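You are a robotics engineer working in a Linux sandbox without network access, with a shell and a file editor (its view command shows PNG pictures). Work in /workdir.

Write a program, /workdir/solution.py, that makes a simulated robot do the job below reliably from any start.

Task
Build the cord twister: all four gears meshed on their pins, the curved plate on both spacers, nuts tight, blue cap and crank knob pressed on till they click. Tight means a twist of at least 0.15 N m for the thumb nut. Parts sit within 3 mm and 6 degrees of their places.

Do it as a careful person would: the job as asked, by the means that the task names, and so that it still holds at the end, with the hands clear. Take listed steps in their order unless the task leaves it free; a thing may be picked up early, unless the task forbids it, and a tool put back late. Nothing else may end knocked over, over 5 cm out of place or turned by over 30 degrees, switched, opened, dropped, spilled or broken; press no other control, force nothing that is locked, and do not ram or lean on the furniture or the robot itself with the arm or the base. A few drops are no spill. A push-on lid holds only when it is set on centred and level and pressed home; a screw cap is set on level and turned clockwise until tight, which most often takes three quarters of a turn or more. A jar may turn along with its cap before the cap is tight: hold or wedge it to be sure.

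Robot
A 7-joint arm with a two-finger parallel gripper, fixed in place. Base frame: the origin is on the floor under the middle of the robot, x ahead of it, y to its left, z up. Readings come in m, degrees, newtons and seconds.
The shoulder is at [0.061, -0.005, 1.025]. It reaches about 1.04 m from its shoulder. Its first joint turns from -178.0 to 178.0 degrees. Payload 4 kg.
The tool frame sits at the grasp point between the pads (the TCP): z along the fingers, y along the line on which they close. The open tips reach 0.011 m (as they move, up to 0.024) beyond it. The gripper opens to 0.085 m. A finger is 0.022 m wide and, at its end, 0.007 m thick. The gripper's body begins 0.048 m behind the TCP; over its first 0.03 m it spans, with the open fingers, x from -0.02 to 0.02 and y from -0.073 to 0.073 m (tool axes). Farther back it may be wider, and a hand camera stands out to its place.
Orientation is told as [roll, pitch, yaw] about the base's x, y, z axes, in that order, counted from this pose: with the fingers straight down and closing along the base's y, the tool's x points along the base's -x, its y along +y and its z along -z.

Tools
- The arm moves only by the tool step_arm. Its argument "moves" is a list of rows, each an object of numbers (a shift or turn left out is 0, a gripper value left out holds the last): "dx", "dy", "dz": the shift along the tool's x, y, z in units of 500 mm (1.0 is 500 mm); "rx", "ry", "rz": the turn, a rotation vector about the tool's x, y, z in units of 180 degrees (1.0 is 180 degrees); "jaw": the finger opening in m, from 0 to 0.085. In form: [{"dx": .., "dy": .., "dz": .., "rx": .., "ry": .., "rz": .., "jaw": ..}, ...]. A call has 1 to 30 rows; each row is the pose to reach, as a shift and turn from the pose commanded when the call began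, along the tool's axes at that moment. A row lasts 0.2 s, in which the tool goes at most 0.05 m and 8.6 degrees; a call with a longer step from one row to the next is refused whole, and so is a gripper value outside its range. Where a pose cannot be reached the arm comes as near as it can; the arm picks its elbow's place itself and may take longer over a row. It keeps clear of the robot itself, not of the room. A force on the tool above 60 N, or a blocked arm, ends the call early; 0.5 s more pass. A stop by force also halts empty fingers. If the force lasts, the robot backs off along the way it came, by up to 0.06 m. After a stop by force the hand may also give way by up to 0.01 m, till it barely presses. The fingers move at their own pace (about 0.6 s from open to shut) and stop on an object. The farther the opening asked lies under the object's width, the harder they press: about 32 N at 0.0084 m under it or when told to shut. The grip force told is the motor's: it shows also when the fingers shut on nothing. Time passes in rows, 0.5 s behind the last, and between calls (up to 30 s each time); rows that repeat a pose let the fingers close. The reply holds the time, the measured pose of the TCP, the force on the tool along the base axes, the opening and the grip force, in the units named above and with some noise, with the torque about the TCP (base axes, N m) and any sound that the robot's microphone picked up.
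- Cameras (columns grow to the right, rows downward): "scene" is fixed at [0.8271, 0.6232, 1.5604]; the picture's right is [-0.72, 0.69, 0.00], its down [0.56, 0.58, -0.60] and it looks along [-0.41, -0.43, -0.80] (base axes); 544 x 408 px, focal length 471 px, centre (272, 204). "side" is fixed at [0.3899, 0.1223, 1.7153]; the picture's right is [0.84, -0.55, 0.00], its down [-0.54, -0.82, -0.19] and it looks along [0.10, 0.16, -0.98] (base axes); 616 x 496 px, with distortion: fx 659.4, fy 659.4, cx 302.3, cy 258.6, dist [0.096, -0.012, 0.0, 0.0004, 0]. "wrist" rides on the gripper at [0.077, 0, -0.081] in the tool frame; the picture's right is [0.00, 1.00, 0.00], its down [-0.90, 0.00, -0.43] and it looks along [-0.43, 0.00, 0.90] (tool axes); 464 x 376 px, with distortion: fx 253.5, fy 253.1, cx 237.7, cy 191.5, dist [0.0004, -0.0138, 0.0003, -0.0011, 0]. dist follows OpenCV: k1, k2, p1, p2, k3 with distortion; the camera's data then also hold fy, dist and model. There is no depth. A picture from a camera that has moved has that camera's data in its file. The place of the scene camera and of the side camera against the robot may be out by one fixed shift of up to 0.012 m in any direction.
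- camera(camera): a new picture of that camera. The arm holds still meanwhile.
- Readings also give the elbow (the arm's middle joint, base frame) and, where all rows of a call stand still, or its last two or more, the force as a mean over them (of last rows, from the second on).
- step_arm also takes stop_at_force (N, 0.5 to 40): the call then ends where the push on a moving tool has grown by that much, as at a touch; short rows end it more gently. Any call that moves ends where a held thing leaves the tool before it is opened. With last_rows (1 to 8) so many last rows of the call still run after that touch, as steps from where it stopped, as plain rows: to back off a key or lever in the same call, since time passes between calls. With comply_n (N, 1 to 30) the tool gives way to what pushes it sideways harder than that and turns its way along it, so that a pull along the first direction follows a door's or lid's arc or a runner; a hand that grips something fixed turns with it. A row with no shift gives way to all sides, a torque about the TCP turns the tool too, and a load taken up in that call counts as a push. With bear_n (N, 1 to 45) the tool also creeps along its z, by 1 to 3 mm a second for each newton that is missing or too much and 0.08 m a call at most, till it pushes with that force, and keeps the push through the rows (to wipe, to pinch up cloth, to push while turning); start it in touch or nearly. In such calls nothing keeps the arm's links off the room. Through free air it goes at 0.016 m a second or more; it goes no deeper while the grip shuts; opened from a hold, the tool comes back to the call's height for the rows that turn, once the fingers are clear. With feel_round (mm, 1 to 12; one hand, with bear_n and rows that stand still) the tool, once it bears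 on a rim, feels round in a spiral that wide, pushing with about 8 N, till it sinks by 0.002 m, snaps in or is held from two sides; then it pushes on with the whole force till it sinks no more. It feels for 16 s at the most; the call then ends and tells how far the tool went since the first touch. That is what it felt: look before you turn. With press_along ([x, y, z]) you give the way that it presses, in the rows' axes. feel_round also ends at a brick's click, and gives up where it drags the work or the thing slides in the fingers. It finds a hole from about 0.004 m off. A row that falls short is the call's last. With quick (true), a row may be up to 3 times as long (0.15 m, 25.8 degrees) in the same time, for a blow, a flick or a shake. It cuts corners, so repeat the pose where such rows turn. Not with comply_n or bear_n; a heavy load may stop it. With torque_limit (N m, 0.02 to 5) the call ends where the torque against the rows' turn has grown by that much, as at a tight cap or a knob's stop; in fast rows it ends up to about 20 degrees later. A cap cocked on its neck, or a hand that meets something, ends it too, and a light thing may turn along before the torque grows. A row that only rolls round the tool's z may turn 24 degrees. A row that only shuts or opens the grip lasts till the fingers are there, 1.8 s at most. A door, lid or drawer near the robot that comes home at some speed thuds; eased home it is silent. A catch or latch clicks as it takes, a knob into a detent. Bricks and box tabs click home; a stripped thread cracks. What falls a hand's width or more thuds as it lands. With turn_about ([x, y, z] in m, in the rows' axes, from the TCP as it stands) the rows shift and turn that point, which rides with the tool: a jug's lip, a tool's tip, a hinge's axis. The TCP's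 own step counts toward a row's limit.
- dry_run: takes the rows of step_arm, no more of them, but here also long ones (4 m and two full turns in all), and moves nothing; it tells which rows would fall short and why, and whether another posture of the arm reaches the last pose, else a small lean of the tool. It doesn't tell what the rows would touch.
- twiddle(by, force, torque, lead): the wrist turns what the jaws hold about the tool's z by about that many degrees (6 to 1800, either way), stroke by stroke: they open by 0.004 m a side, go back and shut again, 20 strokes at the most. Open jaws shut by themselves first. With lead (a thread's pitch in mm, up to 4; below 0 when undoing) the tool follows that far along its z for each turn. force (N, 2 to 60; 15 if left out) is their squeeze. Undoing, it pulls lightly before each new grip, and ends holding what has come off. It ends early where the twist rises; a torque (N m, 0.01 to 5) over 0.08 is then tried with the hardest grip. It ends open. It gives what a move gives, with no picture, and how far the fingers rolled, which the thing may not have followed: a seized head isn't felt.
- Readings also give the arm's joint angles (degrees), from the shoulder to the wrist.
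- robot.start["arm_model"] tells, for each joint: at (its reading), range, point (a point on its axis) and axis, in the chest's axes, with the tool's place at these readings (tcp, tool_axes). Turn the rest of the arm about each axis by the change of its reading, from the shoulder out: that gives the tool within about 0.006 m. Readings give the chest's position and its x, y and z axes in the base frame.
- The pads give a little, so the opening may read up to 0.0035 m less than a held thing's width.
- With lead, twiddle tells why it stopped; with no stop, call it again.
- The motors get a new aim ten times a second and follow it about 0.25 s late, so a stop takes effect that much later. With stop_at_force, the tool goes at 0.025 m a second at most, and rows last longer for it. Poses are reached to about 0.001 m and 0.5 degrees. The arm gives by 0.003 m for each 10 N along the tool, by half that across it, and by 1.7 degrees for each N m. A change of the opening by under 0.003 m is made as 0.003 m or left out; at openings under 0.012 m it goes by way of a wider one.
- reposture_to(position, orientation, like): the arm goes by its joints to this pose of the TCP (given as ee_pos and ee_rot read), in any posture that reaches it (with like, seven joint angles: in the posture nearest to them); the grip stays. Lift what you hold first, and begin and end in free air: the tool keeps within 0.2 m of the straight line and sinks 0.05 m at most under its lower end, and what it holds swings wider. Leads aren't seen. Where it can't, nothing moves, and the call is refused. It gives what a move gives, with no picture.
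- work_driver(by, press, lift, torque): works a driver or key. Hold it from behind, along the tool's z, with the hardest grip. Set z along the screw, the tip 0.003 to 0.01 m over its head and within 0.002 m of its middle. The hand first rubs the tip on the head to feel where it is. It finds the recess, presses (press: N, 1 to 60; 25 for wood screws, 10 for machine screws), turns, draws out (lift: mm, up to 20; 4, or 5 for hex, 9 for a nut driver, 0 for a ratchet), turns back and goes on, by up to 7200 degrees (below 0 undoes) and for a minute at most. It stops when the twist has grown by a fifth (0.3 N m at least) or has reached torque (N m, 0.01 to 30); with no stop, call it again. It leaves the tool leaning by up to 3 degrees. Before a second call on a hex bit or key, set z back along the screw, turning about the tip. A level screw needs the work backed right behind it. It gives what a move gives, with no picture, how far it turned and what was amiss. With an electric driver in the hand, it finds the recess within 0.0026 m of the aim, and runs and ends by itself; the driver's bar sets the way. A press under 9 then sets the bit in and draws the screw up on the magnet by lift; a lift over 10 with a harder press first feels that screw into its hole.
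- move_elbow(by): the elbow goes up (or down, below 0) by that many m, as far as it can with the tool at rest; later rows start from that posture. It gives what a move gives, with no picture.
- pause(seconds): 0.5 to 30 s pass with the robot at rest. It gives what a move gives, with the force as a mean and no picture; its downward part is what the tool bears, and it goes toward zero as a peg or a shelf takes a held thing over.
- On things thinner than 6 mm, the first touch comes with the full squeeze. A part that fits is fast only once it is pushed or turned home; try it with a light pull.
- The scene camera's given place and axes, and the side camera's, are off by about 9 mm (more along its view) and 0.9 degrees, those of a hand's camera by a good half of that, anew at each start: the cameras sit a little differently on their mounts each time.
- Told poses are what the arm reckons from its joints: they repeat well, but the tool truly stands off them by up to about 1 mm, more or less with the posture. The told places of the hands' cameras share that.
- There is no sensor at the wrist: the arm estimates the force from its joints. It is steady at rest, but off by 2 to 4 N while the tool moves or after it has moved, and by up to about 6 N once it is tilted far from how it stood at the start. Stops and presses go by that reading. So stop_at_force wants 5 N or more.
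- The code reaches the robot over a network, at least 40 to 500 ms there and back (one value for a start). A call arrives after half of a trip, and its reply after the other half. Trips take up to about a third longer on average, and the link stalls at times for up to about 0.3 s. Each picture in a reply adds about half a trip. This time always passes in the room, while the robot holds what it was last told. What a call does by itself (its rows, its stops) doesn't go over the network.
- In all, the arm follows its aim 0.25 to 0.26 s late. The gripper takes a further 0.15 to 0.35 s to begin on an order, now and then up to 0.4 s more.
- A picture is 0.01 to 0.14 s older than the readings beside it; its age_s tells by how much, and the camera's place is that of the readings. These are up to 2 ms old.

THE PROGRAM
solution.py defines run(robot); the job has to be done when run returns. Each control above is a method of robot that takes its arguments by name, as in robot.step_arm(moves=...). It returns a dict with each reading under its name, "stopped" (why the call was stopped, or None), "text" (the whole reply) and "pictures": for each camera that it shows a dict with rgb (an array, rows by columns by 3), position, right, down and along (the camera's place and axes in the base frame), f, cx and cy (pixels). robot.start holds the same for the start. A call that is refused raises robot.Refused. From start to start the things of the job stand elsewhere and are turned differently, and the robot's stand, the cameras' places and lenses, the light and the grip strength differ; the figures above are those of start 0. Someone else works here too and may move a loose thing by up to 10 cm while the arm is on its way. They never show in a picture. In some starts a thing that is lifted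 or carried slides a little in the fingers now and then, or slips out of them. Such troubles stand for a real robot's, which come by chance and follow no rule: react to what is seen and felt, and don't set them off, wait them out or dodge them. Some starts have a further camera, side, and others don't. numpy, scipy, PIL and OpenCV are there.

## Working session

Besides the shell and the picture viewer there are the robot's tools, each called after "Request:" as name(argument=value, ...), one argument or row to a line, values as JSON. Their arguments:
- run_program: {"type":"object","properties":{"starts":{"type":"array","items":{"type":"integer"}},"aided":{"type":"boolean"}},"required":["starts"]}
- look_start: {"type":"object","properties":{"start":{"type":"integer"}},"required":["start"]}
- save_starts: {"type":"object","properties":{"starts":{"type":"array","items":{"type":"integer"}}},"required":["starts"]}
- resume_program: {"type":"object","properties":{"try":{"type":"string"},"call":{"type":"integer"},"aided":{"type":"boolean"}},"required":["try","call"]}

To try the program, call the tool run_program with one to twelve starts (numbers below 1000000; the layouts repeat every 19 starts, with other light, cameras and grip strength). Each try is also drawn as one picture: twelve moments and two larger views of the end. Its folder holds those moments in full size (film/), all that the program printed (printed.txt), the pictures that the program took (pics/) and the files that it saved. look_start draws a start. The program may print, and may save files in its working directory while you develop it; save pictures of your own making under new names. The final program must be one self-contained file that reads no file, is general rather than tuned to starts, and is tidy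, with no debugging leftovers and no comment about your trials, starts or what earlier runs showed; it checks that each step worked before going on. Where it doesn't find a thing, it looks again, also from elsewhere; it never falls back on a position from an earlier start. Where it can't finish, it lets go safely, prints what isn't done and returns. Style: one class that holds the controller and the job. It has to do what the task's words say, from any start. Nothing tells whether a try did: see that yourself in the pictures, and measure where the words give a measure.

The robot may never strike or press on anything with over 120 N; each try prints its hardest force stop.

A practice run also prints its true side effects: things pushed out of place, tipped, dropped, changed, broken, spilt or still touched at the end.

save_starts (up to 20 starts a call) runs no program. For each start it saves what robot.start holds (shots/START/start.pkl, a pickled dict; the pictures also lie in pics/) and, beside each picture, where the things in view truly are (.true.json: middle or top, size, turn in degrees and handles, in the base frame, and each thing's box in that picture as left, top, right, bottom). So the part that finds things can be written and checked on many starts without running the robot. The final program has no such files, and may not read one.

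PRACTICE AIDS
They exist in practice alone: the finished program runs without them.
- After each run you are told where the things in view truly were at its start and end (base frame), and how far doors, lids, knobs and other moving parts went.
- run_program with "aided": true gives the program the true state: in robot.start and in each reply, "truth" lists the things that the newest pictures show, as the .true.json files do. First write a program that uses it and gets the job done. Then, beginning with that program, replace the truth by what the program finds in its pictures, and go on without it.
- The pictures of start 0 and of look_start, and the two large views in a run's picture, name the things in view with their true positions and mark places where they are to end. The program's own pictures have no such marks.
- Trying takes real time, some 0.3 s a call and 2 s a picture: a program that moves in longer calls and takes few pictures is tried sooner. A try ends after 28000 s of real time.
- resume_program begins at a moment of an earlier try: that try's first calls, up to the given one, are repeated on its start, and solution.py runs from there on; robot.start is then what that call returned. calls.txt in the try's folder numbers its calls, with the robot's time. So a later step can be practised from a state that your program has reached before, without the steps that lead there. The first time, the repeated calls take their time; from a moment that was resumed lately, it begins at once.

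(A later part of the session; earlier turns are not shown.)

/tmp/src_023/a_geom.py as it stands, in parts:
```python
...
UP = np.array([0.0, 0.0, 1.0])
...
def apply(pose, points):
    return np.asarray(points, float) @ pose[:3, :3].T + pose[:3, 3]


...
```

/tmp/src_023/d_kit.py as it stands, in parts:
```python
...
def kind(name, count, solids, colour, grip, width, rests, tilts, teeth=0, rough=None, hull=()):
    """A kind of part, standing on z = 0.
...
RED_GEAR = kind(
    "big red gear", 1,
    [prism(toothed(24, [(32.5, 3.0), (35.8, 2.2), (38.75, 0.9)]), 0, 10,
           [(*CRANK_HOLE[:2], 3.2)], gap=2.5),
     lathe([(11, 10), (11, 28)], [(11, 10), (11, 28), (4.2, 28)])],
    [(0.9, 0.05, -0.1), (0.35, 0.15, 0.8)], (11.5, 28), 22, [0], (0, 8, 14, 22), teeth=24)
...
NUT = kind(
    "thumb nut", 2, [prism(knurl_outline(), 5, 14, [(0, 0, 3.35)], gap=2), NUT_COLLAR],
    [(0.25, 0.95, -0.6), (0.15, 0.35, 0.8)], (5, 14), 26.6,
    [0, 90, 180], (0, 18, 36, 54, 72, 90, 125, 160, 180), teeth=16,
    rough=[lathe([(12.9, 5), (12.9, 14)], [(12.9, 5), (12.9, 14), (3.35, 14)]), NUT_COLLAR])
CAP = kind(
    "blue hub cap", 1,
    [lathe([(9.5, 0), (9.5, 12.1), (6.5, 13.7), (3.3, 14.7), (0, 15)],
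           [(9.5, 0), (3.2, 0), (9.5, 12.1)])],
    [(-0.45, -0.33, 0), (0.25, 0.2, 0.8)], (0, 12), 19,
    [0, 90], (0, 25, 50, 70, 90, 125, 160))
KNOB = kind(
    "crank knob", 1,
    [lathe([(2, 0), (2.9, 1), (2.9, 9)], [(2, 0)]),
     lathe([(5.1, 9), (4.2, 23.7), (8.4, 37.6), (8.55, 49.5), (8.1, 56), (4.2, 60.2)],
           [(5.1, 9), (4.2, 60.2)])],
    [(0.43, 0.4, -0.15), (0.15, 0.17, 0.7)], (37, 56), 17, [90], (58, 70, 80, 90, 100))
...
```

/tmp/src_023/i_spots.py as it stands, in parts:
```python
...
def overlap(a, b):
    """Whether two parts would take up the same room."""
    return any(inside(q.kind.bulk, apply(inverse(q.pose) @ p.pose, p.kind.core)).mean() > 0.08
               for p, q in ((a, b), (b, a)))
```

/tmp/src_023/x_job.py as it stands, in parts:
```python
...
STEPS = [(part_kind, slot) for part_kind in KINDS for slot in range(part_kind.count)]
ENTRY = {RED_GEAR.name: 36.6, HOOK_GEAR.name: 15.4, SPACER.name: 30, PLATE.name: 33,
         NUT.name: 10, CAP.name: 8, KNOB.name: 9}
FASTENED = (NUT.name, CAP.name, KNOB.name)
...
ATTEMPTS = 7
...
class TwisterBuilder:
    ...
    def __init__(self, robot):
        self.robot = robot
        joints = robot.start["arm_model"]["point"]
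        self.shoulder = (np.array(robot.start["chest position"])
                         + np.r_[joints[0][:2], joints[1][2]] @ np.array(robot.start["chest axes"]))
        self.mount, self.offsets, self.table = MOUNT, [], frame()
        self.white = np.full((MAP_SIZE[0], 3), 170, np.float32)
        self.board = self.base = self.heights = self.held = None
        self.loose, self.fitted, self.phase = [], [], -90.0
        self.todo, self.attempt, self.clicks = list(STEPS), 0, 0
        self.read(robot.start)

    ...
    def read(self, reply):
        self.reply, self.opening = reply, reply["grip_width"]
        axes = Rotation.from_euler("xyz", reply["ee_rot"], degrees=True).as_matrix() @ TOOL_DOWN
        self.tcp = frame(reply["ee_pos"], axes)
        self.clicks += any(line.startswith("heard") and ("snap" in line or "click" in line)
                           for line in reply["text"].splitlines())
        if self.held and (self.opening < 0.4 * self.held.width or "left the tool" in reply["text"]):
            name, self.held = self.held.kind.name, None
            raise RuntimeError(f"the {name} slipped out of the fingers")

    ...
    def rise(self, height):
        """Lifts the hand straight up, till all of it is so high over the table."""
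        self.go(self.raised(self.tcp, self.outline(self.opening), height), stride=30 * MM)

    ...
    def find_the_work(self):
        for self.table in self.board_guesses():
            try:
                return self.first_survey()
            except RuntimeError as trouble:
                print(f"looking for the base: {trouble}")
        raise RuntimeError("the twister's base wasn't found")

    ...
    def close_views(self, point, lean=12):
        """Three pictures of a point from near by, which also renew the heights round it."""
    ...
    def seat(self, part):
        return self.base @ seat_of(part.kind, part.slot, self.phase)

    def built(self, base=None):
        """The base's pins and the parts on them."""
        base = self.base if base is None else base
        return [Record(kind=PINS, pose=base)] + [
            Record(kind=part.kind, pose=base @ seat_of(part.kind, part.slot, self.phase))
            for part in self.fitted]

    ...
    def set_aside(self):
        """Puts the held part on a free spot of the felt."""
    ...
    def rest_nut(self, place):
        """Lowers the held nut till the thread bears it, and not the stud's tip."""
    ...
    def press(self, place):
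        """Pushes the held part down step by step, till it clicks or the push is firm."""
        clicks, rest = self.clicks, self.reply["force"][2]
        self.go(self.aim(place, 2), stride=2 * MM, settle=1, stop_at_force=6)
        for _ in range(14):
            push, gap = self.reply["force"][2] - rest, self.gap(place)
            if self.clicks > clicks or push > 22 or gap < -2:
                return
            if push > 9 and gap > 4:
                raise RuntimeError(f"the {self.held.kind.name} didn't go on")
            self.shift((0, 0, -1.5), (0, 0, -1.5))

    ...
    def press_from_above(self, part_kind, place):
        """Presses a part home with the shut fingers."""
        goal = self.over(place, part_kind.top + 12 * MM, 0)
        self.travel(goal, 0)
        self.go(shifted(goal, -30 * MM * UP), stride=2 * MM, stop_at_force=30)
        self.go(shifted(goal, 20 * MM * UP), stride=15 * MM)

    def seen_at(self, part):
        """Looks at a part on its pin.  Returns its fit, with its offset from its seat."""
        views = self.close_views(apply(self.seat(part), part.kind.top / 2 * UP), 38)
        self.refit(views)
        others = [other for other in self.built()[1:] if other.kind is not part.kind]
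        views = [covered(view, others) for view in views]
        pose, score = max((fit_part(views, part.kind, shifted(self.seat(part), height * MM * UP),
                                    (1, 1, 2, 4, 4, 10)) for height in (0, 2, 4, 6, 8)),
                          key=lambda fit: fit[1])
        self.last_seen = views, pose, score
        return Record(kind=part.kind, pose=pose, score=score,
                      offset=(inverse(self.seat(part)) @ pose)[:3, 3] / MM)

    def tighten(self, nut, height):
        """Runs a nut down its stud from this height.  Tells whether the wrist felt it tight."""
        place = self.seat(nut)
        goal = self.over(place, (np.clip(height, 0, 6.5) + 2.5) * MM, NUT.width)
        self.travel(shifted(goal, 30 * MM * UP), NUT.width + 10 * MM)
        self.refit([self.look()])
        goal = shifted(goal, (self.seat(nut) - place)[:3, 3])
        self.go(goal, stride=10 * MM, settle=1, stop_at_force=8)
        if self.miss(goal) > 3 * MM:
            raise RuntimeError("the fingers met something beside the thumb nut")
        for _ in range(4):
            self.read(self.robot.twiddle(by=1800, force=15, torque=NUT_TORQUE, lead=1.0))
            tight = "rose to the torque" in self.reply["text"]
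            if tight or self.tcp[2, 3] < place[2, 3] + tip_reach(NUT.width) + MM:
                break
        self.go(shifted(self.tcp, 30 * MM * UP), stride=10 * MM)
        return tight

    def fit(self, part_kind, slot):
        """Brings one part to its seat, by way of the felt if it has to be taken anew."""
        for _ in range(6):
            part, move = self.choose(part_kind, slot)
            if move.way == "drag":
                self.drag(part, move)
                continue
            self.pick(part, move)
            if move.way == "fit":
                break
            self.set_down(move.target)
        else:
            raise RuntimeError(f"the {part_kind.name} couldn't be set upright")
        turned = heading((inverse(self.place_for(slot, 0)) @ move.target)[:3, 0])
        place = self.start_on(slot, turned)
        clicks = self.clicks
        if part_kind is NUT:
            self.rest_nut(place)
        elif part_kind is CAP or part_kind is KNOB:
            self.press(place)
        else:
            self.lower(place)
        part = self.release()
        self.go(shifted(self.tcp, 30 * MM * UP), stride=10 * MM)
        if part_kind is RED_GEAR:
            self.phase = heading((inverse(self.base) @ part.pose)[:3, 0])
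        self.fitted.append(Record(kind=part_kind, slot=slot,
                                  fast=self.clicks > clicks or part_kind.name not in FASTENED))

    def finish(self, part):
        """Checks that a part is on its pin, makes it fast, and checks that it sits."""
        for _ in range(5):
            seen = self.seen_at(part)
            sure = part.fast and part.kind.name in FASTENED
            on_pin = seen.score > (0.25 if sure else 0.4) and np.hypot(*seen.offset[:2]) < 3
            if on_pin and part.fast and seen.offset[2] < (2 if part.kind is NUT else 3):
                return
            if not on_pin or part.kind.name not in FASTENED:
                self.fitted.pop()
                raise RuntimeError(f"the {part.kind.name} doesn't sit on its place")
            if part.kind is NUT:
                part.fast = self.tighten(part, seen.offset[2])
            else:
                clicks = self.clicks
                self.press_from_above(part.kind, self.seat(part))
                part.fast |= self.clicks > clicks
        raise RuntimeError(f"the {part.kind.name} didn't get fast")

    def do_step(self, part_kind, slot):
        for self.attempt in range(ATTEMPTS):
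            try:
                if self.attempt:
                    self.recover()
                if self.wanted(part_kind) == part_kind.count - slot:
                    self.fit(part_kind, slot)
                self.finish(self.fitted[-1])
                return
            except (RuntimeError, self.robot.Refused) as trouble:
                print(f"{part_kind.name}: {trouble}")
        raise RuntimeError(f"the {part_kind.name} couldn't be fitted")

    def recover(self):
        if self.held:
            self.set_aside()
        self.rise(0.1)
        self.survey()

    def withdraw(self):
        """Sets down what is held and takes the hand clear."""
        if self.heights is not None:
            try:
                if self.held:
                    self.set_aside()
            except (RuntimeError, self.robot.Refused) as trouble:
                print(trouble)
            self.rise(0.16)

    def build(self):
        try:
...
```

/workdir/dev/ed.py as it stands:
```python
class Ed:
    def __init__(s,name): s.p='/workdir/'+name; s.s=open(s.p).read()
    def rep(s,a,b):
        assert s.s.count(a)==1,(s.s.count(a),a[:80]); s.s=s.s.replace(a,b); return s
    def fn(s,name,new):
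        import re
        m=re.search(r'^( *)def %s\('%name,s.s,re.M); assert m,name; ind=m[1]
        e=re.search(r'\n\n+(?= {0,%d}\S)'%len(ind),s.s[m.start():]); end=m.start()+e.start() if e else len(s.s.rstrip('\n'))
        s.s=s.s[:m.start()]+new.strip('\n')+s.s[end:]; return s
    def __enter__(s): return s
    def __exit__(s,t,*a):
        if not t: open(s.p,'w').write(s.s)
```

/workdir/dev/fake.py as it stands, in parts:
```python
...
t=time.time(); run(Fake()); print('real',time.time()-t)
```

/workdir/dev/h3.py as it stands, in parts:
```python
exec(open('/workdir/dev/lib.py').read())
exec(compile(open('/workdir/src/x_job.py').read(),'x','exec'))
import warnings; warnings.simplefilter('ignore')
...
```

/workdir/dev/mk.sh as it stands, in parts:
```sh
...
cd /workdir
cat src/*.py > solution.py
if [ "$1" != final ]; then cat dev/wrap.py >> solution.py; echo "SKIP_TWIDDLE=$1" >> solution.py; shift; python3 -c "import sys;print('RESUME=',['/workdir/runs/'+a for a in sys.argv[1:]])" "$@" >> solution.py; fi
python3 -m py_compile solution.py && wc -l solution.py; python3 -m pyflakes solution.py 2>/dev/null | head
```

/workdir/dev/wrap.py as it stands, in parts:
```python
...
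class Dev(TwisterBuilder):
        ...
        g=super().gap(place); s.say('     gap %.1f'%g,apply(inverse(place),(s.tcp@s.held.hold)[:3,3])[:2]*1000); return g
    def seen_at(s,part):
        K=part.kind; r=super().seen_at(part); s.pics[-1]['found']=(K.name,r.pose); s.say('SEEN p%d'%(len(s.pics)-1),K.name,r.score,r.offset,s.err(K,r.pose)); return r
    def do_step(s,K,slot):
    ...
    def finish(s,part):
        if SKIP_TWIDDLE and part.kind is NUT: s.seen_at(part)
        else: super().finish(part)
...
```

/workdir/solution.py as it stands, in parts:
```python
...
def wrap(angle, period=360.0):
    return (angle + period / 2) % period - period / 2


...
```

```bash
cd /workdir; cat src/a_geom.py src/b_shape.py src/c_vision.py src/d_kit.py
```

```text
"""Builds the cord twister from its loose parts.

The parts are found with the wrist camera by fitting their known shapes to the edges in its
pictures.  Each one is set upright if need be, taken from above, and put on its pin by feel.
Lengths are in metres and angles in degrees; shapes are written in millimetres.
"""
from itertools import product
from types import SimpleNamespace as Record

import cv2
import numpy as np
from scipy import ndimage
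from scipy.spatial.transform import Rotation

MM = 0.001
UP = np.array([0.0, 0.0, 1.0])
TOOL_DOWN = np.diag([-1.0, 1.0, -1.0])


# ---------------------------------------------------------------- frames

def unit(v):
    v = np.asarray(v, float)
    return v / np.maximum(np.linalg.norm(v, axis=-1, keepdims=True), 1e-12)


def wrap(angle, period=360.0):
    return (angle + period / 2) % period - period / 2


def turn(vector):
    """Rotation matrix of a rotation vector in degrees."""
    return cv2.Rodrigues(np.radians(np.asarray(vector, float)))[0]


def turn_vector(matrix):
    return Rotation.from_matrix(matrix[:3, :3]).as_rotvec(degrees=True)


def frame(position=(0, 0, 0), axes=None):
    pose = np.eye(4)
    pose[:3, 3] = position
    if axes is not None:
        pose[:3, :3] = axes
    return pose


def spin(angle):
    return frame(axes=turn([0, 0, angle]))


def inverse(pose):
    return frame(-pose[:3, :3].T @ pose[:3, 3], pose[:3, :3].T)


def apply(pose, points):
    return np.asarray(points, float) @ pose[:3, :3].T + pose[:3, 3]


def shifted(pose, by):
    return frame(pose[:3, 3] + by, pose[:3, :3])


def nudged(pose, step):
    """The pose moved in its own axes by six numbers: millimetres, then degrees."""
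    return pose @ frame(np.asarray(step[:3]) * MM, turn(step[3:6]))


def heading(v):
    return np.degrees(np.arctan2(v[1], v[0]))


def direction(angle):
    return np.array([np.cos(np.radians(angle)), np.sin(np.radians(angle)), 0.0])


def angle_between(a, b):
    return np.degrees(np.arccos(np.clip(unit(a) @ unit(b), -1, 1)))


def tilt_of(pose):
    return angle_between(pose[:3, 2], UP)


def swing(a, b):
    """The least rotation that takes direction a to direction b."""
    axis = np.cross(a, b)
    if np.linalg.norm(axis) < 1e-9:
        axis = np.cross(a, [1.0, 0.3, 0.1])
    return turn(unit(axis) * angle_between(a, b))


def tool_axes(yaw, lean=0.0):
    """Fingers down; a positive lean swings the fingertips toward the camera's side."""
    return turn([0, 0, yaw]) @ TOOL_DOWN @ turn([0, lean, 0])


# ---------------------------------------------------------------- shapes

def circle(radius, z, centre=(0.0, 0.0), gap=1.2 * MM):
    """Points on a level circle, with their tangents."""
    a = np.linspace(0, 2 * np.pi, max(10, int(2 * np.pi * radius / gap)), endpoint=False)
    c, s = np.cos(a), np.sin(a)
    return np.c_[centre[0] + radius * c, centre[1] + radius * s, z + 0 * a, -s, c, 0 * a]


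def segment(a, b, gap=1.2 * MM):
    """Points on a straight line, with their tangents."""
    a, b = np.asarray(a, float), np.asarray(b, float)
    n = max(1, int(round(np.linalg.norm(b - a) / gap)))
    t = (np.arange(n)[:, None] + 0.5) / n
    return np.c_[a + t * (b - a), np.tile(unit(b - a), (n, 1))]


def lathe(profile, rims=(), at=(0, 0)):
    """A turned solid from (radius, height) pairs, with the circles that show as edges."""
    at = np.array(at, float) * MM
    creases = {index: circle(r * MM, z * MM, at) for index, (r, z) in enumerate(profile[:-1])
               if index and (r, z) not in rims}
    profile = np.array(profile, float) * MM
    return Record(profile=profile, at=at, outline=None, low=profile[0, 1], high=profile[-1, 1],
                  edges=[circle(r * MM, z * MM, at) for r, z in rims], creases=creases)


def prism(outline, low, high, holes=(), gap=1.2, foot=True):
    """An upright solid from its outline and its (x, y, radius) holes."""
    outline, low, high = np.array(outline, float) * MM, low * MM, high * MM
    edges = [circle(r * MM, high, (x * MM, y * MM)) for x, y, r in holes]
    for z in (high, low) if foot else (high,):
        edges += [segment([*a, z], [*b, z], gap * MM)
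                  for a, b in zip(outline, np.roll(outline, -1, 0))]
    cell, corner = 0.2 * MM, outline.min(0) - MM
    size = np.ceil((outline.max(0) + MM - corner) / cell).astype(int)
    mask = np.zeros(size[::-1], np.uint8)
    cv2.fillPoly(mask, [np.round((outline - corner) / cell).astype(np.int32)], 1)
    inward = cv2.distanceTransform(mask, cv2.DIST_L2, 3) * cell
    return Record(outline=outline, low=low, high=high, edges=edges, inward=inward,
                  corner=corner, cell=cell, bevel=0.0)


def slab(outline, low, high, bevel):
    """A prism with rounded top edges, which show clearly only where they are its horizon."""
    solid = prism(outline, low, high - bevel)
    solid.edges, solid.bevel = [], bevel * MM
    return solid


def toothed(count, flank):
    """Outline of a gear with a tooth along x, from (radius, half width) pairs up one flank."""
    flank = np.array(flank, float)
    half = np.arcsin(flank[:, 1] / flank[:, 0])
    angles = np.r_[-half, half[::-1]] + 2 * np.pi / count * np.arange(count)[:, None]
    radii = np.r_[flank[:, 0], flank[::-1, 0]]
    return np.c_[(radii * np.cos(angles)).ravel(), (radii * np.sin(angles)).ravel()]


def box_outline(length, width, at=(0, 0)):
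    return np.array([[-1, -1], [1, -1], [1, 1], [-1, 1]]) * [length / 2, width / 2] + at


def inside(solids, points, margin=0.0):
    """Which points lie in the solids, deeper than the margin."""
    hit = np.zeros(points.shape[:-1], bool)
    z = points[..., 2]
    for solid in solids:
        near = (z > solid.low + margin) & (z < solid.high - margin)
        p = points[near]
        if solid.outline is None:
            radius = np.interp(p[:, 2], solid.profile[:, 1], solid.profile[:, 0])
            hit[near] |= np.hypot(*(p[:, :2] - solid.at).T) < radius - margin
        else:
            i = np.round((p[:, :2] - solid.corner) / solid.cell).astype(int)
            i = np.clip(i, 0, np.array(solid.inward.shape[::-1]) - 1)
            hit[near] |= solid.inward[i[:, 1], i[:, 0]] > max(margin, 0)
    return hit


def horizon(solid, eye):
    """The lines along which a turned solid's surface turns away from the eye."""
    away = eye[:2] - solid.at
    edges, limits = [], []
    for (r0, z0), (r1, z1) in zip(solid.profile, solid.profile[1:]):
        cosine = (r0 + (r1 - r0) / (z1 - z0) * (eye[2] - z0)) / (np.hypot(*away) + 1e-9)
        limits.append(cosine)
        for side in (-1, 1) if abs(cosine) < 1 and z1 - z0 > 0.5 * MM else ():
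            e = direction(heading(away) + side * np.degrees(np.arccos(cosine)))[:2]
            edges.append(segment([*(solid.at + r0 * e), z0], [*(solid.at + r1 * e), z1]))
    for index, ring in solid.creases.items():
        cosines = unit(ring[:, :2] - solid.at) @ unit(away)
        edges.append(ring[(cosines > limits[index - 1]) != (cosines > limits[index])])
    return edges


RAY_STEPS = np.r_[0.8, 1.6, 2.6, np.arange(4, 50, 2.0)] * MM


def visible_edges(solids, eye):
    """Edge points and tangents (n x 6) that an eye sees, all in the shape's own frame."""
    edges = []
    for solid in solids:
        edges += solid.edges
        if solid.outline is None:
            edges += horizon(solid, eye)
        elif solid.bevel:
            for a, b in zip(solid.outline, np.roll(solid.outline, -1, 0)):
                a, b = np.r_[a, solid.high], np.r_[b, solid.high]
                along = unit(b - a)
                out = np.cross(along, UP)
                if (eye - a) @ out < -5 * MM:
                    shift = solid.bevel * (unit(np.cross(along, eye - a)) - out)
                    edges.append(segment(a + shift + 3 * MM * along, b + shift - 3 * MM * along,
                                         2.5 * MM))
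    edges = np.vstack(edges)
    return edges[~hidden(solids, edges[:, :3], eye)]


def hidden(solids, points, eye):
    rays = points[:, None] + RAY_STEPS[:, None] * unit(eye - points)[:, None]
    return inside(solids, rays, 0.3 * MM).any(1)


# ---------------------------------------------------------------- pictures

def make_view(picture):
    """A picture with its lens and its told place."""
    axes = np.c_[picture["right"], picture["down"], picture["along"]]
    told = frame(picture["position"], Rotation.from_matrix(axes).as_matrix())
    return Record(rgb=np.asarray(picture["rgb"], np.float32), told=told, pose=told, cover=None,
                  focal=np.array([picture["f"], picture.get("fy", picture["f"])]),
                  centre=np.array([picture["cx"], picture["cy"]]) - 0.5,
                  lens=np.array(picture.get("dist", np.zeros(5)), float))


def pixels(view, local):
    """Pixels of points that are given in the camera's frame."""
    depth = np.maximum(local[..., 2], 0.005)
    x, y = np.clip(local[..., 0] / depth, -1.6, 1.6), np.clip(local[..., 1] / depth, -1.6, 1.6)
    k1, k2, p1, p2, k3 = view.lens
    r2 = x * x + y * y
    gain = 1 + r2 * (k1 + r2 * (k2 + r2 * k3))
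    u = x * gain + 2 * p1 * x * y + p2 * (r2 + 2 * x * x)
    v = y * gain + p1 * (r2 + 2 * y * y) + 2 * p2 * x * y
    return np.stack([u, v], -1) * view.focal + view.centre


def project(view, points):
    return pixels(view, apply(inverse(view.pose), points))


def sample(image, uv, border=cv2.BORDER_REPLICATE):
    """The image at the pixels uv (rows x columns x 2)."""
    return cv2.remap(image, uv.astype(np.float32), None, cv2.INTER_LINEAR, borderMode=border)


def in_sight(view, uv, depth=1.0):
    """Which pixels lie in the picture with nothing known to be nearer than depth."""
    size = np.array(view.rgb.shape[1::-1])
    seen = ((uv > 2) & (uv < size - 3)).all(-1)
    if view.cover is not None:
        i = np.clip(np.round(uv).astype(int), 0, size - 1)
        seen &= view.cover[i[..., 1], i[..., 0]] > depth
    return seen


def disc(radius):
    return cv2.getStructuringElement(cv2.MORPH_ELLIPSE, (2 * int(radius) + 1,) * 2)


def covered(view, parts):
    """A copy of the view in which these parts hide what lies behind them."""
    depth = np.full(view.cover.shape, 9, np.float32)
    for part in parts:
        local = apply(inverse(view.pose) @ part.pose, part.kind.skin)
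        uv = np.round(pixels(view, local)).astype(int)
        inner = ((uv >= 0) & (uv < depth.shape[::-1])).all(1)
        np.minimum.at(depth, (uv[inner, 1], uv[inner, 0]), local[inner, 2] + 3 * MM)
    return Record(**{**vars(view), "cover": np.minimum(view.cover, cv2.erode(depth, disc(3)))})


def trace(view, local, edges):
    """Pixels and unit normals of edge points; local is the shape's pose seen from the camera."""
    points = apply(local, edges[:, :3])
    uv = pixels(view, points)
    along = pixels(view, points + 0.1 * MM * edges[:, 3:] @ local[:3, :3].T) - uv
    return uv, unit(along) @ [[0, 1], [-1, 0]]


def seek_edges(view, uv, normal, reach):
    """Offset along each normal of the best edge within reach, and that edge's contrast."""
    offsets = np.arange(-np.ceil(reach) - 1.5, np.ceil(reach) + 1.6, 0.5)
    spots = uv[:, None] + offsets[:, None] * normal[:, None]
    side = (normal @ [[0, 0.7], [-0.7, 0]])[:, None]
    colour = (sample(view.rgb, spots + side) + sample(view.rgb, spots - side)) / 2
    change = np.linalg.norm(colour[:, 4:] - colour[:, :-4], axis=2)
    offsets, mid = offsets[3:-3], change[:, 1:-1]
    contrast = mid / (colour.mean((1, 2))[:, None] + 40)
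    peak = (mid >= change[:, :-2]) & (mid >= change[:, 2:])
    merit = peak * np.sqrt(contrast) * np.exp(-0.5 * (offsets / (0.7 * reach)) ** 2)
    rows, best = np.arange(len(uv)), merit.argmax(1)
    left, top, right = (change[rows, best + k] for k in range(3))
    fine = np.clip(0.25 * (right - left) / np.maximum(2 * top - left - right, 1e-6), -0.25, 0.25)
    return offsets[best] + fine, contrast[rows, best] * peak[rows, best]


def fit_edges(layout, values, sigma, reaches=(5, 3.5, 2.5, 2, 1.5, 1.5), prior=None):
    """Adjusts the values until the shapes' edges lie on the pictures' edges.

    layout(values) lists (view, solids, pose of the solids seen from the camera).  sigma holds
    the values near the prior.  Returns the values and, for each entry, the share of edge
    points that found an edge.
    """
    values, sigma = np.array(values, float), np.asarray(sigma, float)
    prior = values.copy() if prior is None else np.asarray(prior, float)
    for reach in reaches:
        entries = layout(values)
        moved = [layout(values + 0.02 * row) for row in np.eye(len(values))]
        normal_matrix, gradient = np.diag(1 / sigma ** 2), (prior - values) / sigma ** 2
        shares = []
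        for k, (view, solids, local) in enumerate(entries):
            edges = visible_edges(solids, inverse(local)[:3, 3])
            uv, normal = trace(view, local, edges)
            seen = in_sight(view, uv, apply(local, edges[:, :3])[:, 2])
            if seen.sum() < 8:
                shares.append(np.nan)
                continue
            edges, uv, normal = edges[seen], uv[seen], normal[seen]
            offset, contrast = seek_edges(view, uv, normal, reach)
            slope = np.zeros((len(uv), len(values)))
            for j, other in enumerate(moved):
                if not np.array_equal(other[k][2], local):
                    step = pixels(view, apply(other[k][2], edges[:, :3])) - uv
                    slope[:, j] = (step * normal).sum(1) / 0.02
            trust = contrast ** 2 / (contrast ** 2 + 0.13 ** 2)
            weight = trust / (1 + (offset / (0.4 * reach)) ** 2)
            normal_matrix += slope.T @ (slope * weight[:, None])
            gradient += slope.T @ (weight * offset)
            shares.append(np.mean(trust * np.exp(-0.5 * (offset / 0.7) ** 2)))
        values += 1.3 * np.linalg.solve(normal_matrix, gradient)
    return values, np.array(shares)


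# ---------------------------------------------------------------- the kit

BOARD_SIZE = np.array([500, 210]) * MM
BOARD_HEIGHT = 9.2 * MM
BASE_SIZE = np.array([158.8, 122.9]) * MM
BASE_HEIGHT = 22 * MM
AXLE = np.array([0, -12.0])
GEAR_PINS = [AXLE + 51.8 * direction(a)[:2] for a in (45, 90, 135)]
STUDS = [AXLE + 54.0 * direction(a)[:2] for a in (-3, 183)]
CRANK_HOLE = np.array([24.5, 0, 10])

BOARD_SLAB = [slab(box_outline(*BOARD_SIZE / MM), 0, BOARD_HEIGHT / MM, 0.5)]
BASE_SLAB = [slab(box_outline(*BASE_SIZE / MM), -22, 0, 1.1)]
AXLE_SOLIDS = [lathe([(9, 0), (9, 0.4)], [(9, 0.4)], AXLE),
               lathe([(4, 0.4), (4, 28), (3, 29), (3, 36), (2, 37)],
                     [(4, 28), (3, 36), (2, 37)], AXLE)]
PIN_SOLIDS = [[lathe([(6, 0), (6, 0.4)], [(6, 0.4)], at),
               lathe([(2.95, 0.4), (2.95, 14.8), (2, 15.8)], [(2.95, 14.8), (2, 15.8)], at)]
              for at in GEAR_PINS]
STUD_SOLIDS = [[lathe([(2.9, 0), (2.9, 29), (2, 30)], [(2.9, 0), (2.9, 20), (2.9, 29), (2, 30)], at)]
               for at in STUDS]
BASE_SOLIDS = BASE_SLAB + AXLE_SOLIDS + sum(PIN_SOLIDS + STUD_SOLIDS, [])


def skin_of(solids):
    """Points about a millimetre apart on the surface of the solids."""
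    span = np.arange(-80, 80.1) * MM
    low, high = min(solid.low for solid in solids), max(solid.high for solid in solids)
    levels = np.linspace(low + 0.1 * MM, high - 0.1 * MM, int((high - low) / MM))
    grid = np.stack(np.meshgrid(span, span, levels), -1)
    filled = inside(solids, grid)
    return grid[filled & ~ndimage.binary_erosion(filled)], grid[ndimage.binary_erosion(filled)]


def kind(name, count, solids, colour, grip, width, rests, tilts, teeth=0, rough=None, hull=()):
    """A kind of part, standing on z = 0.

    colour is a mean and a spread of tints, grip the span of heights that the pads may hold,
    rests its tilts on level ground and tilts all that it may have.  rough is a plainer shape
    for the first search, and hull what else takes up room.
    """
    bulk = solids + list(hull)
    skin, body = skin_of(bulk)
    body = body[inside(solids, body)]
    return Record(name=name, count=count, solids=solids, rough=rough or solids, bulk=bulk,
                  colour=np.array(colour, np.float32), grip=np.array(grip) * MM, width=width * MM,
                  rests=rests, tilts=tilts, teeth=teeth, skin=skin, middle=UP * body.mean(0),
                  core=body[np.random.default_rng(0).choice(len(body), 60)],
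                  top=max(solid.high for solid in bulk), radius=np.hypot(*skin[:, :2].T).max())


def plate_outline():
    arc = np.array([direction(a)[:2] for a in np.linspace(-14.6, 194.6, 22)])
    return np.r_[67.9 * arc, 37.7 * arc[::-1]]


def knurl_outline():
    return np.array([(11.9 if i % 2 else 13.6) * direction(11.25 * i)[:2] for i in range(32)])


RED_GEAR = kind(
    "big red gear", 1,
    [prism(toothed(24, [(32.5, 3.0), (35.8, 2.2), (38.75, 0.9)]), 0, 10,
           [(*CRANK_HOLE[:2], 3.2)], gap=2.5),
     lathe([(11, 10), (11, 28)], [(11, 10), (11, 28), (4.2, 28)])],
    [(0.9, 0.05, -0.1), (0.35, 0.15, 0.8)], (11.5, 28), 22, [0], (0, 8, 14, 22), teeth=24)
HOOK_GEAR = kind(
    "white hook gear", 3,
    [prism(toothed(10, [(11.5, 2.0), (15, 2.1), (17.8, 0.9)]), 0, 9.3, gap=2),
     lathe([(6.95, 9.3), (6.95, 24.3), (4, 29)], [(6.95, 24.3), (4, 29)])],
    [(0.03, 0.08, 0.28), (0.12, 0.15, 0.45)], (10.8, 24), 14,
    [0], (0, 20, 40, 75, 105), teeth=10,
    hull=[lathe([(1.5, 29), (1.5, 33), (6, 38), (6, 43), (3, 46)])])
SPACER = kind(
    "black spacer", 2,
    [lathe([(8.5, 0), (8.5, 14)], [(8.5, 0), (3.35, 0), (8.5, 14), (3.35, 14)])],
    [(0.02, 0, -0.8), (0.13, 0.15, 0.5)], (0, 14), 17, [0, 90], (0, 25, 45, 65, 90))
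PLATE = kind(
    "curved plate", 1,
    [prism(plate_outline(), 0, 6, [(*(at - AXLE), 7.7) for at in GEAR_PINS]
           + [(*(at - AXLE), 3.55) for at in STUDS], gap=2.5)],
    [(0.17, 0.22, 0.3), (0.12, 0.14, 0.4)], (0, 6), 30.2, [0], (0, 5, 11))
NUT_COLLAR = lathe([(7.5, 0), (7.5, 5)], [(7.5, 0), (3.35, 0)])
NUT = kind(
    "thumb nut", 2, [prism(knurl_outline(), 5, 14, [(0, 0, 3.35)], gap=2), NUT_COLLAR],
    [(0.25, 0.95, -0.6), (0.15, 0.35, 0.8)], (5, 14), 26.6,
    [0, 90, 180], (0, 18, 36, 54, 72, 90, 125, 160, 180), teeth=16,
    rough=[lathe([(12.9, 5), (12.9, 14)], [(12.9, 5), (12.9, 14), (3.35, 14)]), NUT_COLLAR])
CAP = kind(
    "blue hub cap", 1,
    [lathe([(9.5, 0), (9.5, 12.1), (6.5, 13.7), (3.3, 14.7), (0, 15)],
           [(9.5, 0), (3.2, 0), (9.5, 12.1)])],
    [(-0.45, -0.33, 0), (0.25, 0.2, 0.8)], (0, 12), 19,
    [0, 90], (0, 25, 50, 70, 90, 125, 160))
KNOB = kind(
    "crank knob", 1,
    [lathe([(2, 0), (2.9, 1), (2.9, 9)], [(2, 0)]),
     lathe([(5.1, 9), (4.2, 23.7), (8.4, 37.6), (8.55, 49.5), (8.1, 56), (4.2, 60.2)],
           [(5.1, 9), (4.2, 60.2)])],
    [(0.43, 0.4, -0.15), (0.15, 0.17, 0.7)], (37, 56), 17, [90], (58, 70, 80, 90, 100))
KNOB_NECK, KNOB_NECK_WIDTH = 16 * MM, 10.2 * MM
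SPACER_FLIP = frame(SPACER.top * UP, turn([180, 0, 0]))
PINS = Record(skin=skin_of(BASE_SOLIDS[1:])[0])
KINDS = [RED_GEAR, HOOK_GEAR, SPACER, PLATE, NUT, CAP, KNOB]


def seat(at, height, angle=0.0):
    """A place on the base, from millimetres."""
    return frame(np.r_[at[:2], height] * MM, turn([0, 0, angle]))


def seat_of(part_kind, slot, phase):
    """Where a part belongs on the base, when the red gear is turned by phase."""
    if part_kind is HOOK_GEAR:
        toward = heading(GEAR_PINS[slot] - AXLE)
        return seat(GEAR_PINS[slot], 0.4, toward + 162 + 2.4 * (toward - phase))
    if part_kind is KNOB:
        return seat(AXLE + CRANK_HOLE[0] * direction(phase)[:2], 1.4)
    if part_kind is RED_GEAR:
        return seat(AXLE, 0.4, phase)
    if part_kind is SPACER or part_kind is NUT:
        return seat(STUDS[slot], 0 if part_kind is SPACER else 20)
    return seat(AXLE, 14 if part_kind is PLATE else 29)
```

```bash
cd /workdir; grep -h "SEEN.*thumb" runs/023_*/log.txt runs/017_*/log.txt | sed 's/.*thumb nut [0-9.]* \[//; s/\].*//' | awk '{print $3}' | sort -n | tr '\n' ' '; echo; for k in "blue" "crank" "white" "black" "curved" "big"; do echo $k; grep -h "SEEN.*$k" runs/023_*/log.txt runs/017_*/log.txt | sed 's/.*SEEN[^[]*\[//; s/\].*//' | awk '{print $3}' | sort -n | sed -n '1p;$p' | tr '\n' ' '; done; echo; grep -h "tighten" runs/023_start228/log.txt | cut -c1-260 | head -14; grep -n "def overlap" -A8 src/*.py; grep -rh "heard" runs/023_*/log.txt runs/017_*/log.txt | sed 's/.*heard/heard/' | sort | uniq -c
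```

```text
-3.1 -1.5 -1.4 -1.2 -1. -1. -1. -0.9 -0.9 -0.9 -0.8 -0.8 -0.8 -0.8 -0.7 -0.7 -0.7 -0.7 -0.7 -0.7 -0.7 -0.6 -0.6 -0.6 -0.5 -0.5 -0.5 -0.5 -0.5 -0.5 -0.5 -0.5 -0.4 -0.4 -0.4 -0.4 -0.4 -0.4 -0.3 -0.2 -0.2 -0.1 -0.1 -0.1 -0.1 0.3 0.5 0.8 0.9 1. 3.6 4.7 4.9 4.9 5. 5. 5. 5. 5.1 5.1 5.1 5.1 5.2 5.2 5.3 5.3 5.3 5.3 5.4 5.4 5.4 5.4 5.5 5.5 5.5 5.5 5.5 5.5 5.6 5.6 5.6 5.6 5.6 5.6 5.6 5.6 5.6 5.7 5.7 5.8 5.8 5.8 6. 6.2 6.2 6.3 6.4 6.8 
blue
-1.5 1.3 crank
-0.4 7.9 white
-2.3 1.7 black
-0.9 0.7 curved
-0.4 0.6 big
0.3 1. 
c329 t556    . travel<tighten<finish z161.3 F [0.5, 0.5, -2.3] w85.1 q [13, 17, -16, 122, 11, 2, -3] 
c330 t560    . reposture<travel<tighten<finish<finish z161.1 F [1.0, -2.1, -1.8] w85.1 q [33, 43, -2, 60, 1, 75, 0] 
c331 t562    . travel<tighten<finish z161.6 F [1.0, -1.3, -1.8] w37.1 q [33, 43, -2, 60, 1, 76, 0] 
c332 t564    . travel<tighten<finish z83.0 F [-0.4, -0.3, -2.6] w37.1 q [33, 47, 0, 67, 0, 64, 0] 
c334 t567    . tighten<finish<finish<do_step z50.8 F [0.2, -0.9, -2.0] w37.1 q [33, 50, 0, 69, 0, 61, 0] 
c335 t630    . tighten<finish<finish<do_step<do_step<bu z49.3 F [0.1, -1.4, -1.2] w37.4 q [52, 54, 38, 70, -34, 66, -167] fingers rolled: 910.0 / strokes: 6
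c336 t702    . tighten<finish<finish<do_step<do_step<bu z46.9 F [0.1, -2.8, -1.8] w38.1 q [51, 53, 36, 71, -31, 64, -159] fingers rolled: 890.0 / strokes: 6
c337 t751    . tighten<finish<finish<do_step<do_step<bu z46.4 F [-0.2, -2.0, -2.5] w38.1 q [34, 49, 0, 70, 0, 58, -33] fingers rolled: 373.0 / strokes: 5 / stopped: the twist at the wrist rose to the torque asked for
c338 t753    . tighten<finish<finish<do_step z76.1 F [-0.8, -1.0, -2.0] w38.1 q [34, 47, 0, 69, 0, 62, -33] 
c386 t829    . travel<tighten<finish z162.0 F [-0.9, 0.3, -3.3] w85.1 q [20, 17, -19, 124, 24, 2, -16] 
c387 t834    . reposture<travel<tighten<finish<finish z161.0 F [0.8, -0.8, -2.1] w85.1 q [43, 42, -1, 63, 1, 74, 0] 
c388 t835    . travel<tighten<finish z161.5 F [0.7, -0.1, -2.1] w36.4 q [43, 42, -1, 63, 1, 74, 0] 
c389 t837    . travel<tighten<finish z82.5 F [0.1, -0.5, -1.4] w36.7 q [43, 46, -1, 70, 1, 62, 0] 
c391 t840    . tighten<finish<finish<do_step z50.9 F [-0.9, -0.8, -2.8] w36.4 q [43, 48, -1, 72, 1, 58, 0] 
src/i_spots.py:138:def overlap(a, b):
src/i_spots.py-139-    """Whether two parts would take up the same room."""
src/i_spots.py-140-    return any(inside(q.kind.bulk, apply(inverse(q.pose) @ p.pose, p.kind.core)).mean() > 0.08
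src/i_spots.py-141-               for p, q in ((a, b), (b, a)))
     48 heard: snap
      1 heard: thud, thud / stopped: the held thing left the tool; the commanded pose is now the m
```

```bash
cd /workdir; grep "SEEN.*crank" runs/023_*/log.txt runs/017_*/log.txt | cut -c1-150
```

```text
runs/023_start228/log.txt:c512 t1206 SEEN p130 crank knob 0.42 [-0.8 -0.4  0.4] err [ 0.1 -0.4  0.4] tilt 1/0
runs/023_start229/log.txt:c648 t1334 SEEN p174 crank knob 0.52 [-0.4 -0.6  1.9] err [-0.4 -0.5  1.3] tilt 1/0
runs/023_start229/log.txt:c663 t1361 SEEN p177 crank knob 0.53 [-0.4 -0.5  0.1] err [-0.3 -0.2  0.6] tilt 0/0
runs/023_start230/log.txt:c591 t1390 SEEN p160 crank knob 0.44 [-0.8 -0.5  1.1] err [ 0.4  0.2 -0.5] tilt 1/0
runs/023_start230/log.txt:c606 t1421 SEEN p163 crank knob 0.47 [-0.7 -0.6  0.6] err [-0.7  0.1  0.2] tilt 1/0
runs/023_start231/log.txt:c482 t1004 SEEN p125 crank knob 0.49 [-0.6 -0.5  0.4] err [-0.6 -0.3  0.1] tilt 0/0
runs/023_start232/log.txt:c627 t1292 SEEN p180 crank knob 0.51 [-0.6 -0.4  0.4] err [-1.2 -0.5  0.5] tilt 0/0
runs/023_start233/log.txt:c502 t1076 SEEN p129 crank knob 0.64 [0.3 0.2 0.2] err [ 0.2 -0.3 -1.1] tilt 1/0
runs/023_start234/log.txt:c578 t1317 SEEN p152 crank knob 0.48 [-0.5 -0.5  0.4] err [0.2 0.1 0.3] tilt 0/0
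runs/023_start235/log.txt:c531 t1101 SEEN p147 crank knob 0.49 [ 0.5 -0.6  0.3] err [-0.3 -0.1  0.1] tilt 1/1
runs/023_start236/log.txt:c544 t1243 SEEN p138 crank knob 0.50 [-0.3 -0.1 -0.4] err [ 0.9  0.6 -0.8] tilt 0/0
runs/023_start238/log.txt:c513 t1138 SEEN p130 crank knob 0.48 [-0.6 -0.5  0.7] err [-0.1 -0.1  0.1] tilt 0/0
runs/023_start241/log.txt:c587 t1217 SEEN p156 crank knob 0.64 [ 0.6 -0.6  0.4] err [-0.9  0.   0.9] tilt 1/0
runs/023_start244/log.txt:c544 t1098 SEEN p146 crank knob 0.75 [-0.7 -0.8  0.4] err [0.  0.3 0.7] tilt 1/0
runs/017_start209/log.txt:c495 t1093 SEEN p119 crank knob 0.53 [-0.2 -0.6  0.8] err [ 0.3 -0.9  0.7] tilt 0/0
runs/017_start212/log.txt:c469 t1063 SEEN p114 crank knob 0.51 [-0.7 -0.7  0.5] err [-2.3  0.2  0.2] tilt 1/0
runs/017_start214/log.txt:c468 t1190 SEEN p114 crank knob 0.65 [0.5 0.  0.3] err [0.6 0.3 0.1] tilt 1/0
runs/017_start216/log.txt:c444 t927 SEEN p114 crank knob 0.76 [ 0.5 -0.6  0.1] err [-0.1  0.4  0.3] tilt 1/1
runs/017_start218/log.txt:c457 t994 SEEN p114 crank knob 0.67 [ 0.4 -0.8  0.6] err [ 1.4 -0.9  0.4] tilt 0/0
runs/017_start219/log.txt:c494 t1028 SEEN p119 crank knob 0.50 [-0.8 -0.6  0.5] err [-1.3  0.8 -0.7] tilt 1/0
runs/017_start220/log.txt:c518 t1147 SEEN p134 crank knob 0.26 [0.3 0.1 7.9] err [ 30.8 -40.3  43.9] tilt 2/60
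runs/017_start220/log.txt:c686 t1379 SEEN p203 crank knob 0.63 [ 0.4 -0.7  0.1] err [-0.7 -0.3 -1.1] tilt 1/0
runs/017_start221/log.txt:c465 t997 SEEN p118 crank knob 0.68 [-0.1 -0.3  0.2] err [-0.2  1.2  0.1] tilt 0/0
runs/017_start222/log.txt:c602 t1328 SEEN p154 crank knob 0.63 [ 0.4 -0.5 -0.2] err [-0.1 -0.9  0.1] tilt 1/0
runs/017_start223/log.txt:c472 t1094 SEEN p114 crank knob 0.52 [-0.7 -0.7  0.4] err [-0.6 -0.5  0.6] tilt 1/0
runs/017_start224/log.txt:c565 t1124 SEEN p151 crank knob 0.74 [0.5 0.  0.2] err [-0.5 -0.3 -0. ] tilt 0/0
runs/017_start226/log.txt:c488 t1104 SEEN p131 crank knob 0.61 [ 0.5 -0.5  0.3] err [ 0.4  1.  -0.4] tilt 1/0
```

```bash
cd /workdir; export OMP_NUM_THREADS=1; python3 - <<'EOF'
exec(open('/workdir/dev/ed.py').read())
with Ed('src/x_job.py') as e:
    e.rep('''        self.robot = robot
''','''        self.robot, self.troubles = robot, (RuntimeError, ValueError, cv2.error, robot.Refused)
''')
    e.rep('self.todo, self.attempt, self.clicks = list(STEPS), 0, 0','self.todo, self.attempt, self.clicked = list(STEPS), 0, False')
    e.rep('''        self.clicks += any(line.startswith("heard") and ("snap" in line or "click" in line)
                           for line in reply["text"].splitlines())''','''        self.clicked |= any(line.startswith("heard") and ("snap" in line or "click" in line)
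                            for line in reply["text"].splitlines())''')
    e.rep('''            except RuntimeError as trouble:
                print(f"looking for the base''','''            except self.troubles as trouble:
                print(f"looking for the base''')
    e.rep('''        clicks, rest = self.clicks, self.reply["force"][2]
''','''        rest = self.reply["force"][2]
''')
    e.rep('if self.clicks > clicks or push > 22 or gap < -2:','if self.clicked or push > 22 or gap < -2:')
    e.rep('''    def seen_at(self, part):
        """Looks at a part on its pin.  Returns its fit, with its offset from its seat."""
        views = self.close_views(apply(self.seat(part), part.kind.top / 2 * UP), 38)
''','''    def seen_at(self, part, lean):
        """Looks at a part on its pin.  Returns its fit, with its offset from its seat."""
        views = self.close_views(apply(self.seat(part), part.kind.top / 2 * UP), lean)
''')
    e.rep('''    def tighten(self, nut, height):''','''    def height_on_pin(self, part, least=0.4):
        """How many millimetres a part is over its seat; infinite if it isn't seen on its pin,
        even at a second look from elsewhere."""
        for lean in (38, 28):
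            seen = self.seen_at(part, lean)
            if seen.score > least and np.hypot(*seen.offset[:2]) < 3:
                return seen.offset[2]
        return np.inf

    def tighten(self, nut, height):''')
    e.rep('''        clicks = self.clicks
        if part_kind is NUT:
            self.rest_nut(place)''','''        if part_kind is NUT:
            self.rest_nut(place)''')
    e.rep('''        self.fitted.append(Record(kind=part_kind, slot=slot,
                                  fast=self.clicks > clicks or part_kind.name not in FASTENED))
''','''        self.fitted.append(Record(kind=part_kind, slot=slot))
''')
    e.fn('finish','''    def finish(self, part):
        """Checks that a part is on its pin, makes it fast, and checks that it sits."""
        fastened, tight = part.kind.name in FASTENED, False
        for _ in range(5):
            fast = fastened and (tight if part.kind is NUT else self.clicked)
            height = self.height_on_pin(part, 0.25 if fast else 0.4)
            if fast == fastened and height < (2 if part.kind is NUT else 3):
                return
            if height == np.inf or not fastened:
                self.fitted.pop()
                raise RuntimeError(f"the {part.kind.name} doesn't sit on its place")
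            if part.kind is NUT:
                tight = self.tighten(part, height)
            else:
                self.press_from_above(part.kind, self.seat(part))
        raise RuntimeError(f"the {part.kind.name} didn't get fast")

    def adopt(self, part):
        """Counts a part as put on if it has come to rest on its pin after all."""
        limit = {RED_GEAR.name: None, NUT.name: 7.5, CAP.name: 5, KNOB.name: 5}.get(part.kind.name, 2.5)
        if limit and self.height_on_pin(part, 0.47) < limit:
            self.fitted.append(part)
            self.loose = [other for other in self.loose if not overlap(self.built()[-1], other)]
''')
    e.fn('do_step','''    def do_step(self, part_kind, slot):
        before, self.clicked = len(self.fitted), False
        for self.attempt in range(ATTEMPTS):
            try:
                if self.attempt:
                    self.recover()
                if self.attempt and len(self.fitted) == before:
                    self.adopt(Record(kind=part_kind, slot=slot))
                if len(self.fitted) == before:
                    self.fit(part_kind, slot)
                self.finish(self.fitted[-1])
                return
            except self.troubles as trouble:
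                print(f"{part_kind.name}: {trouble}")
        raise RuntimeError(f"the {part_kind.name} couldn't be fitted")
''')
    e.fn('withdraw','''    def withdraw(self):
        """Sets down what is held and takes the hand clear."""
        for _ in range(0 if self.heights is None else 4):
            try:
                if self.held:
                    self.set_aside()
                self.rise(0.16)
                return
            except self.troubles as trouble:
                print(f"withdrawing: {trouble}")
''')
    e.rep('''        except (RuntimeError, self.robot.Refused) as trouble:
            names''','''        except self.troubles as trouble:
            names''')
EOF
sed -n '/def finish/,$p' src/x_job.py
```

```text
    def finish(self, part):
        """Checks that a part is on its pin, makes it fast, and checks that it sits."""
        fastened, tight = part.kind.name in FASTENED, False
        for _ in range(5):
            fast = fastened and (tight if part.kind is NUT else self.clicked)
            height = self.height_on_pin(part, 0.25 if fast else 0.4)
            if fast == fastened and height < (2 if part.kind is NUT else 3):
                return
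            if height == np.inf or not fastened:
                self.fitted.pop()
                raise RuntimeError(f"the {part.kind.name} doesn't sit on its place")
            if part.kind is NUT:
                tight = self.tighten(part, height)
            else:
                self.press_from_above(part.kind, self.seat(part))
        raise RuntimeError(f"the {part.kind.name} didn't get fast")

    def adopt(self, part):
        """Counts a part as put on if it has come to rest on its pin after all."""
        limit = {RED_GEAR.name: None, NUT.name: 7.5, CAP.name: 5, KNOB.name: 5}.get(part.kind.name, 2.5)
        if limit and self.height_on_pin(part, 0.47) < limit:
            self.fitted.append(part)
            self.loose = [other for other in self.loose if not overlap(self.built()[-1], other)]

    def do_step(self, part_kind, slot):
        before, self.clicked = len(self.fitted), False
        for self.attempt in range(ATTEMPTS):
            try:
                if self.attempt:
                    self.recover()
                if self.attempt and len(self.fitted) == before:
                    self.adopt(Record(kind=part_kind, slot=slot))
                if len(self.fitted) == before:
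                    self.fit(part_kind, slot)
                self.finish(self.fitted[-1])
                return
            except self.troubles as trouble:
                print(f"{part_kind.name}: {trouble}")
        raise RuntimeError(f"the {part_kind.name} couldn't be fitted")

    def recover(self):
        if self.held:
            self.set_aside()
        self.rise(0.1)
        self.survey()

    def withdraw(self):
        """Sets down what is held and takes the hand clear."""
        for _ in range(0 if self.heights is None else 4):
            try:
                if self.held:
                    self.set_aside()
                self.rise(0.16)
                return
            except self.troubles as trouble:
                print(f"withdrawing: {trouble}")

    def build(self):
        try:
            self.find_the_work()
            while self.todo:
                self.do_step(*self.todo[0])
                self.todo.pop(0)
            print("The cord twister is built.")
        except self.troubles as trouble:
            names = ", ".join(part_kind.name for part_kind, _ in self.todo)
            print(f"Not done, as {trouble}. Still to be fitted: {names}.")
        self.withdraw()


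def run(robot):
    TwisterBuilder(robot).build()
```

```bash
cd /workdir; export OMP_NUM_THREADS=1; python3 - <<'EOF'
exec(open('/workdir/dev/ed.py').read())
with Ed('src/x_job.py') as e:
    e.fn('height_on_pin','''    def height_on_pin(self, part, least, leans=(38, 28)):
        """How many millimetres a part is over its seat; infinite if none of the looks shows it
        on its pin with at least this score."""
        for lean in leans:
            seen = self.seen_at(part, lean)
            if seen.score > least and np.hypot(*seen.offset[:2]) < 3:
                return seen.offset[2]
        return np.inf
''')
    e.fn('adopt','''    def adopt(self, part):
        """Counts a part as put on if it has come to rest on its pin after all."""
        limit = ENTRY[part.kind.name] - 2 if part.kind.name in FASTENED else 2.5
        if part.kind is not RED_GEAR and self.height_on_pin(part, 0.47, [38]) < limit:
            self.fitted.append(part)
            self.loose = [other for other in self.loose if not overlap(self.built()[-1], other)]
''')
s=open('dev/wrap.py').read()
s=s.replace("def seen_at(s,part):\n        K=part.kind; r=super().seen_at(part)","def seen_at(s,part,lean):\n        K=part.kind; r=super().seen_at(part,lean)").replace("part.kind is NUT: s.seen_at(part)","part.kind is NUT: s.seen_at(part,38)")
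open('dev/wrap.py','w').write(s)
s=open('dev/mk.sh').read()
s=s.replace('cat src/*.py > solution.py\n','if [ "$1" = final ]; then cat src/*.py | grep -vE "^ +self\\.last_[a-z]+ = " > solution.py; else cat src/*.py > solution.py; fi\n')
open('dev/mk.sh','w').write(s)
EOF
dev/mk.sh final; grep -n "last_" solution.py; grep -c "^class " solution.py; awk 'length>100' solution.py; python3 -m pyflakes solution.py; python3 - <<'EOF'
import ast,re
src=open('/workdir/solution.py').read(); t=ast.parse(src)
names=[n.name for n in ast.walk(t) if isinstance(n,ast.FunctionDef)]
for n in t.body:
    if isinstance(n,ast.Assign):
        for x in ast.walk(n.targets[0]):
            if isinstance(x,ast.Name): names.append(x.id)
print('unused:',[n for n in names if len(re.findall(r'\b'+n+r'\b',src))<2])
import collections
print('dups',[n for n,c in collections.Counter(names).items() if c>1])
EOF
python3 dev/fake.py 3; python3 dev/fake.py 8 0.02
```

```text
2198 solution.py
1847:    def last_look_at(self, part):
1869:        goal = self.last_look_at(part) @ move.grasp
1
STUD_SOLIDS = [[lathe([(2.9, 0), (2.9, 29), (2, 30)], [(2.9, 0), (2.9, 20), (2.9, 29), (2, 30)], at)]
    line = about(2, np.arctan2(reach[:, 1], reach[:, 0])) @ about(1, np.arccos(reach[:, 2] / length))
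                best = frame(middle + spots[at] - BOARD_HEIGHT * UP, turn([0, 0, outward])), score[at]
    move = best_of(lambda twin: seat_targets(twin.kind, place), 62 if part.kind is KNOB else 32, "fit")
    paths = np.array([[shifted(part.pose, t * length * MM * direction(a)) for t in np.linspace(0, 1, 6)]
                if self.swing_to(self.raised(pose_at(between, self.shoulder), points, 0.17), between):
        others = relief_of(self.table, [part for part in parts if part is not without], self.ground())
        spins = {RED_GEAR.name: (0, -3, 3, -6, 6), HOOK_GEAR.name: (0, -7, 7)}.get(part_kind.name, [0])
        pose, score = max((refine_pose(views, part_kind, before @ spin(a), (0.5, 0.5, 0.3, 1.5, 1.5, 2),
unused: ['run', '__init__']
dups ['seat', 'pose_at', 'calibrate', 'layout', 'fit']
The cord twister is built.
real 13.387732028961182
white hook gear: the hand was stopped on its way
white hook gear: the hand was stopped on its way
black spacer: the hand was stopped on its way
curved plate: the hand was stopped on its way
thumb nut: the hand was stopped on its way
blue hub cap: the hand was stopped on its way
blue hub cap: the hand was stopped on its way
crank knob: the hand was stopped on its way
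crank knob: the hand was stopped on its way
The cord twister is built.
real 17.36463236808777
python3.13: No module named pyflakes
```

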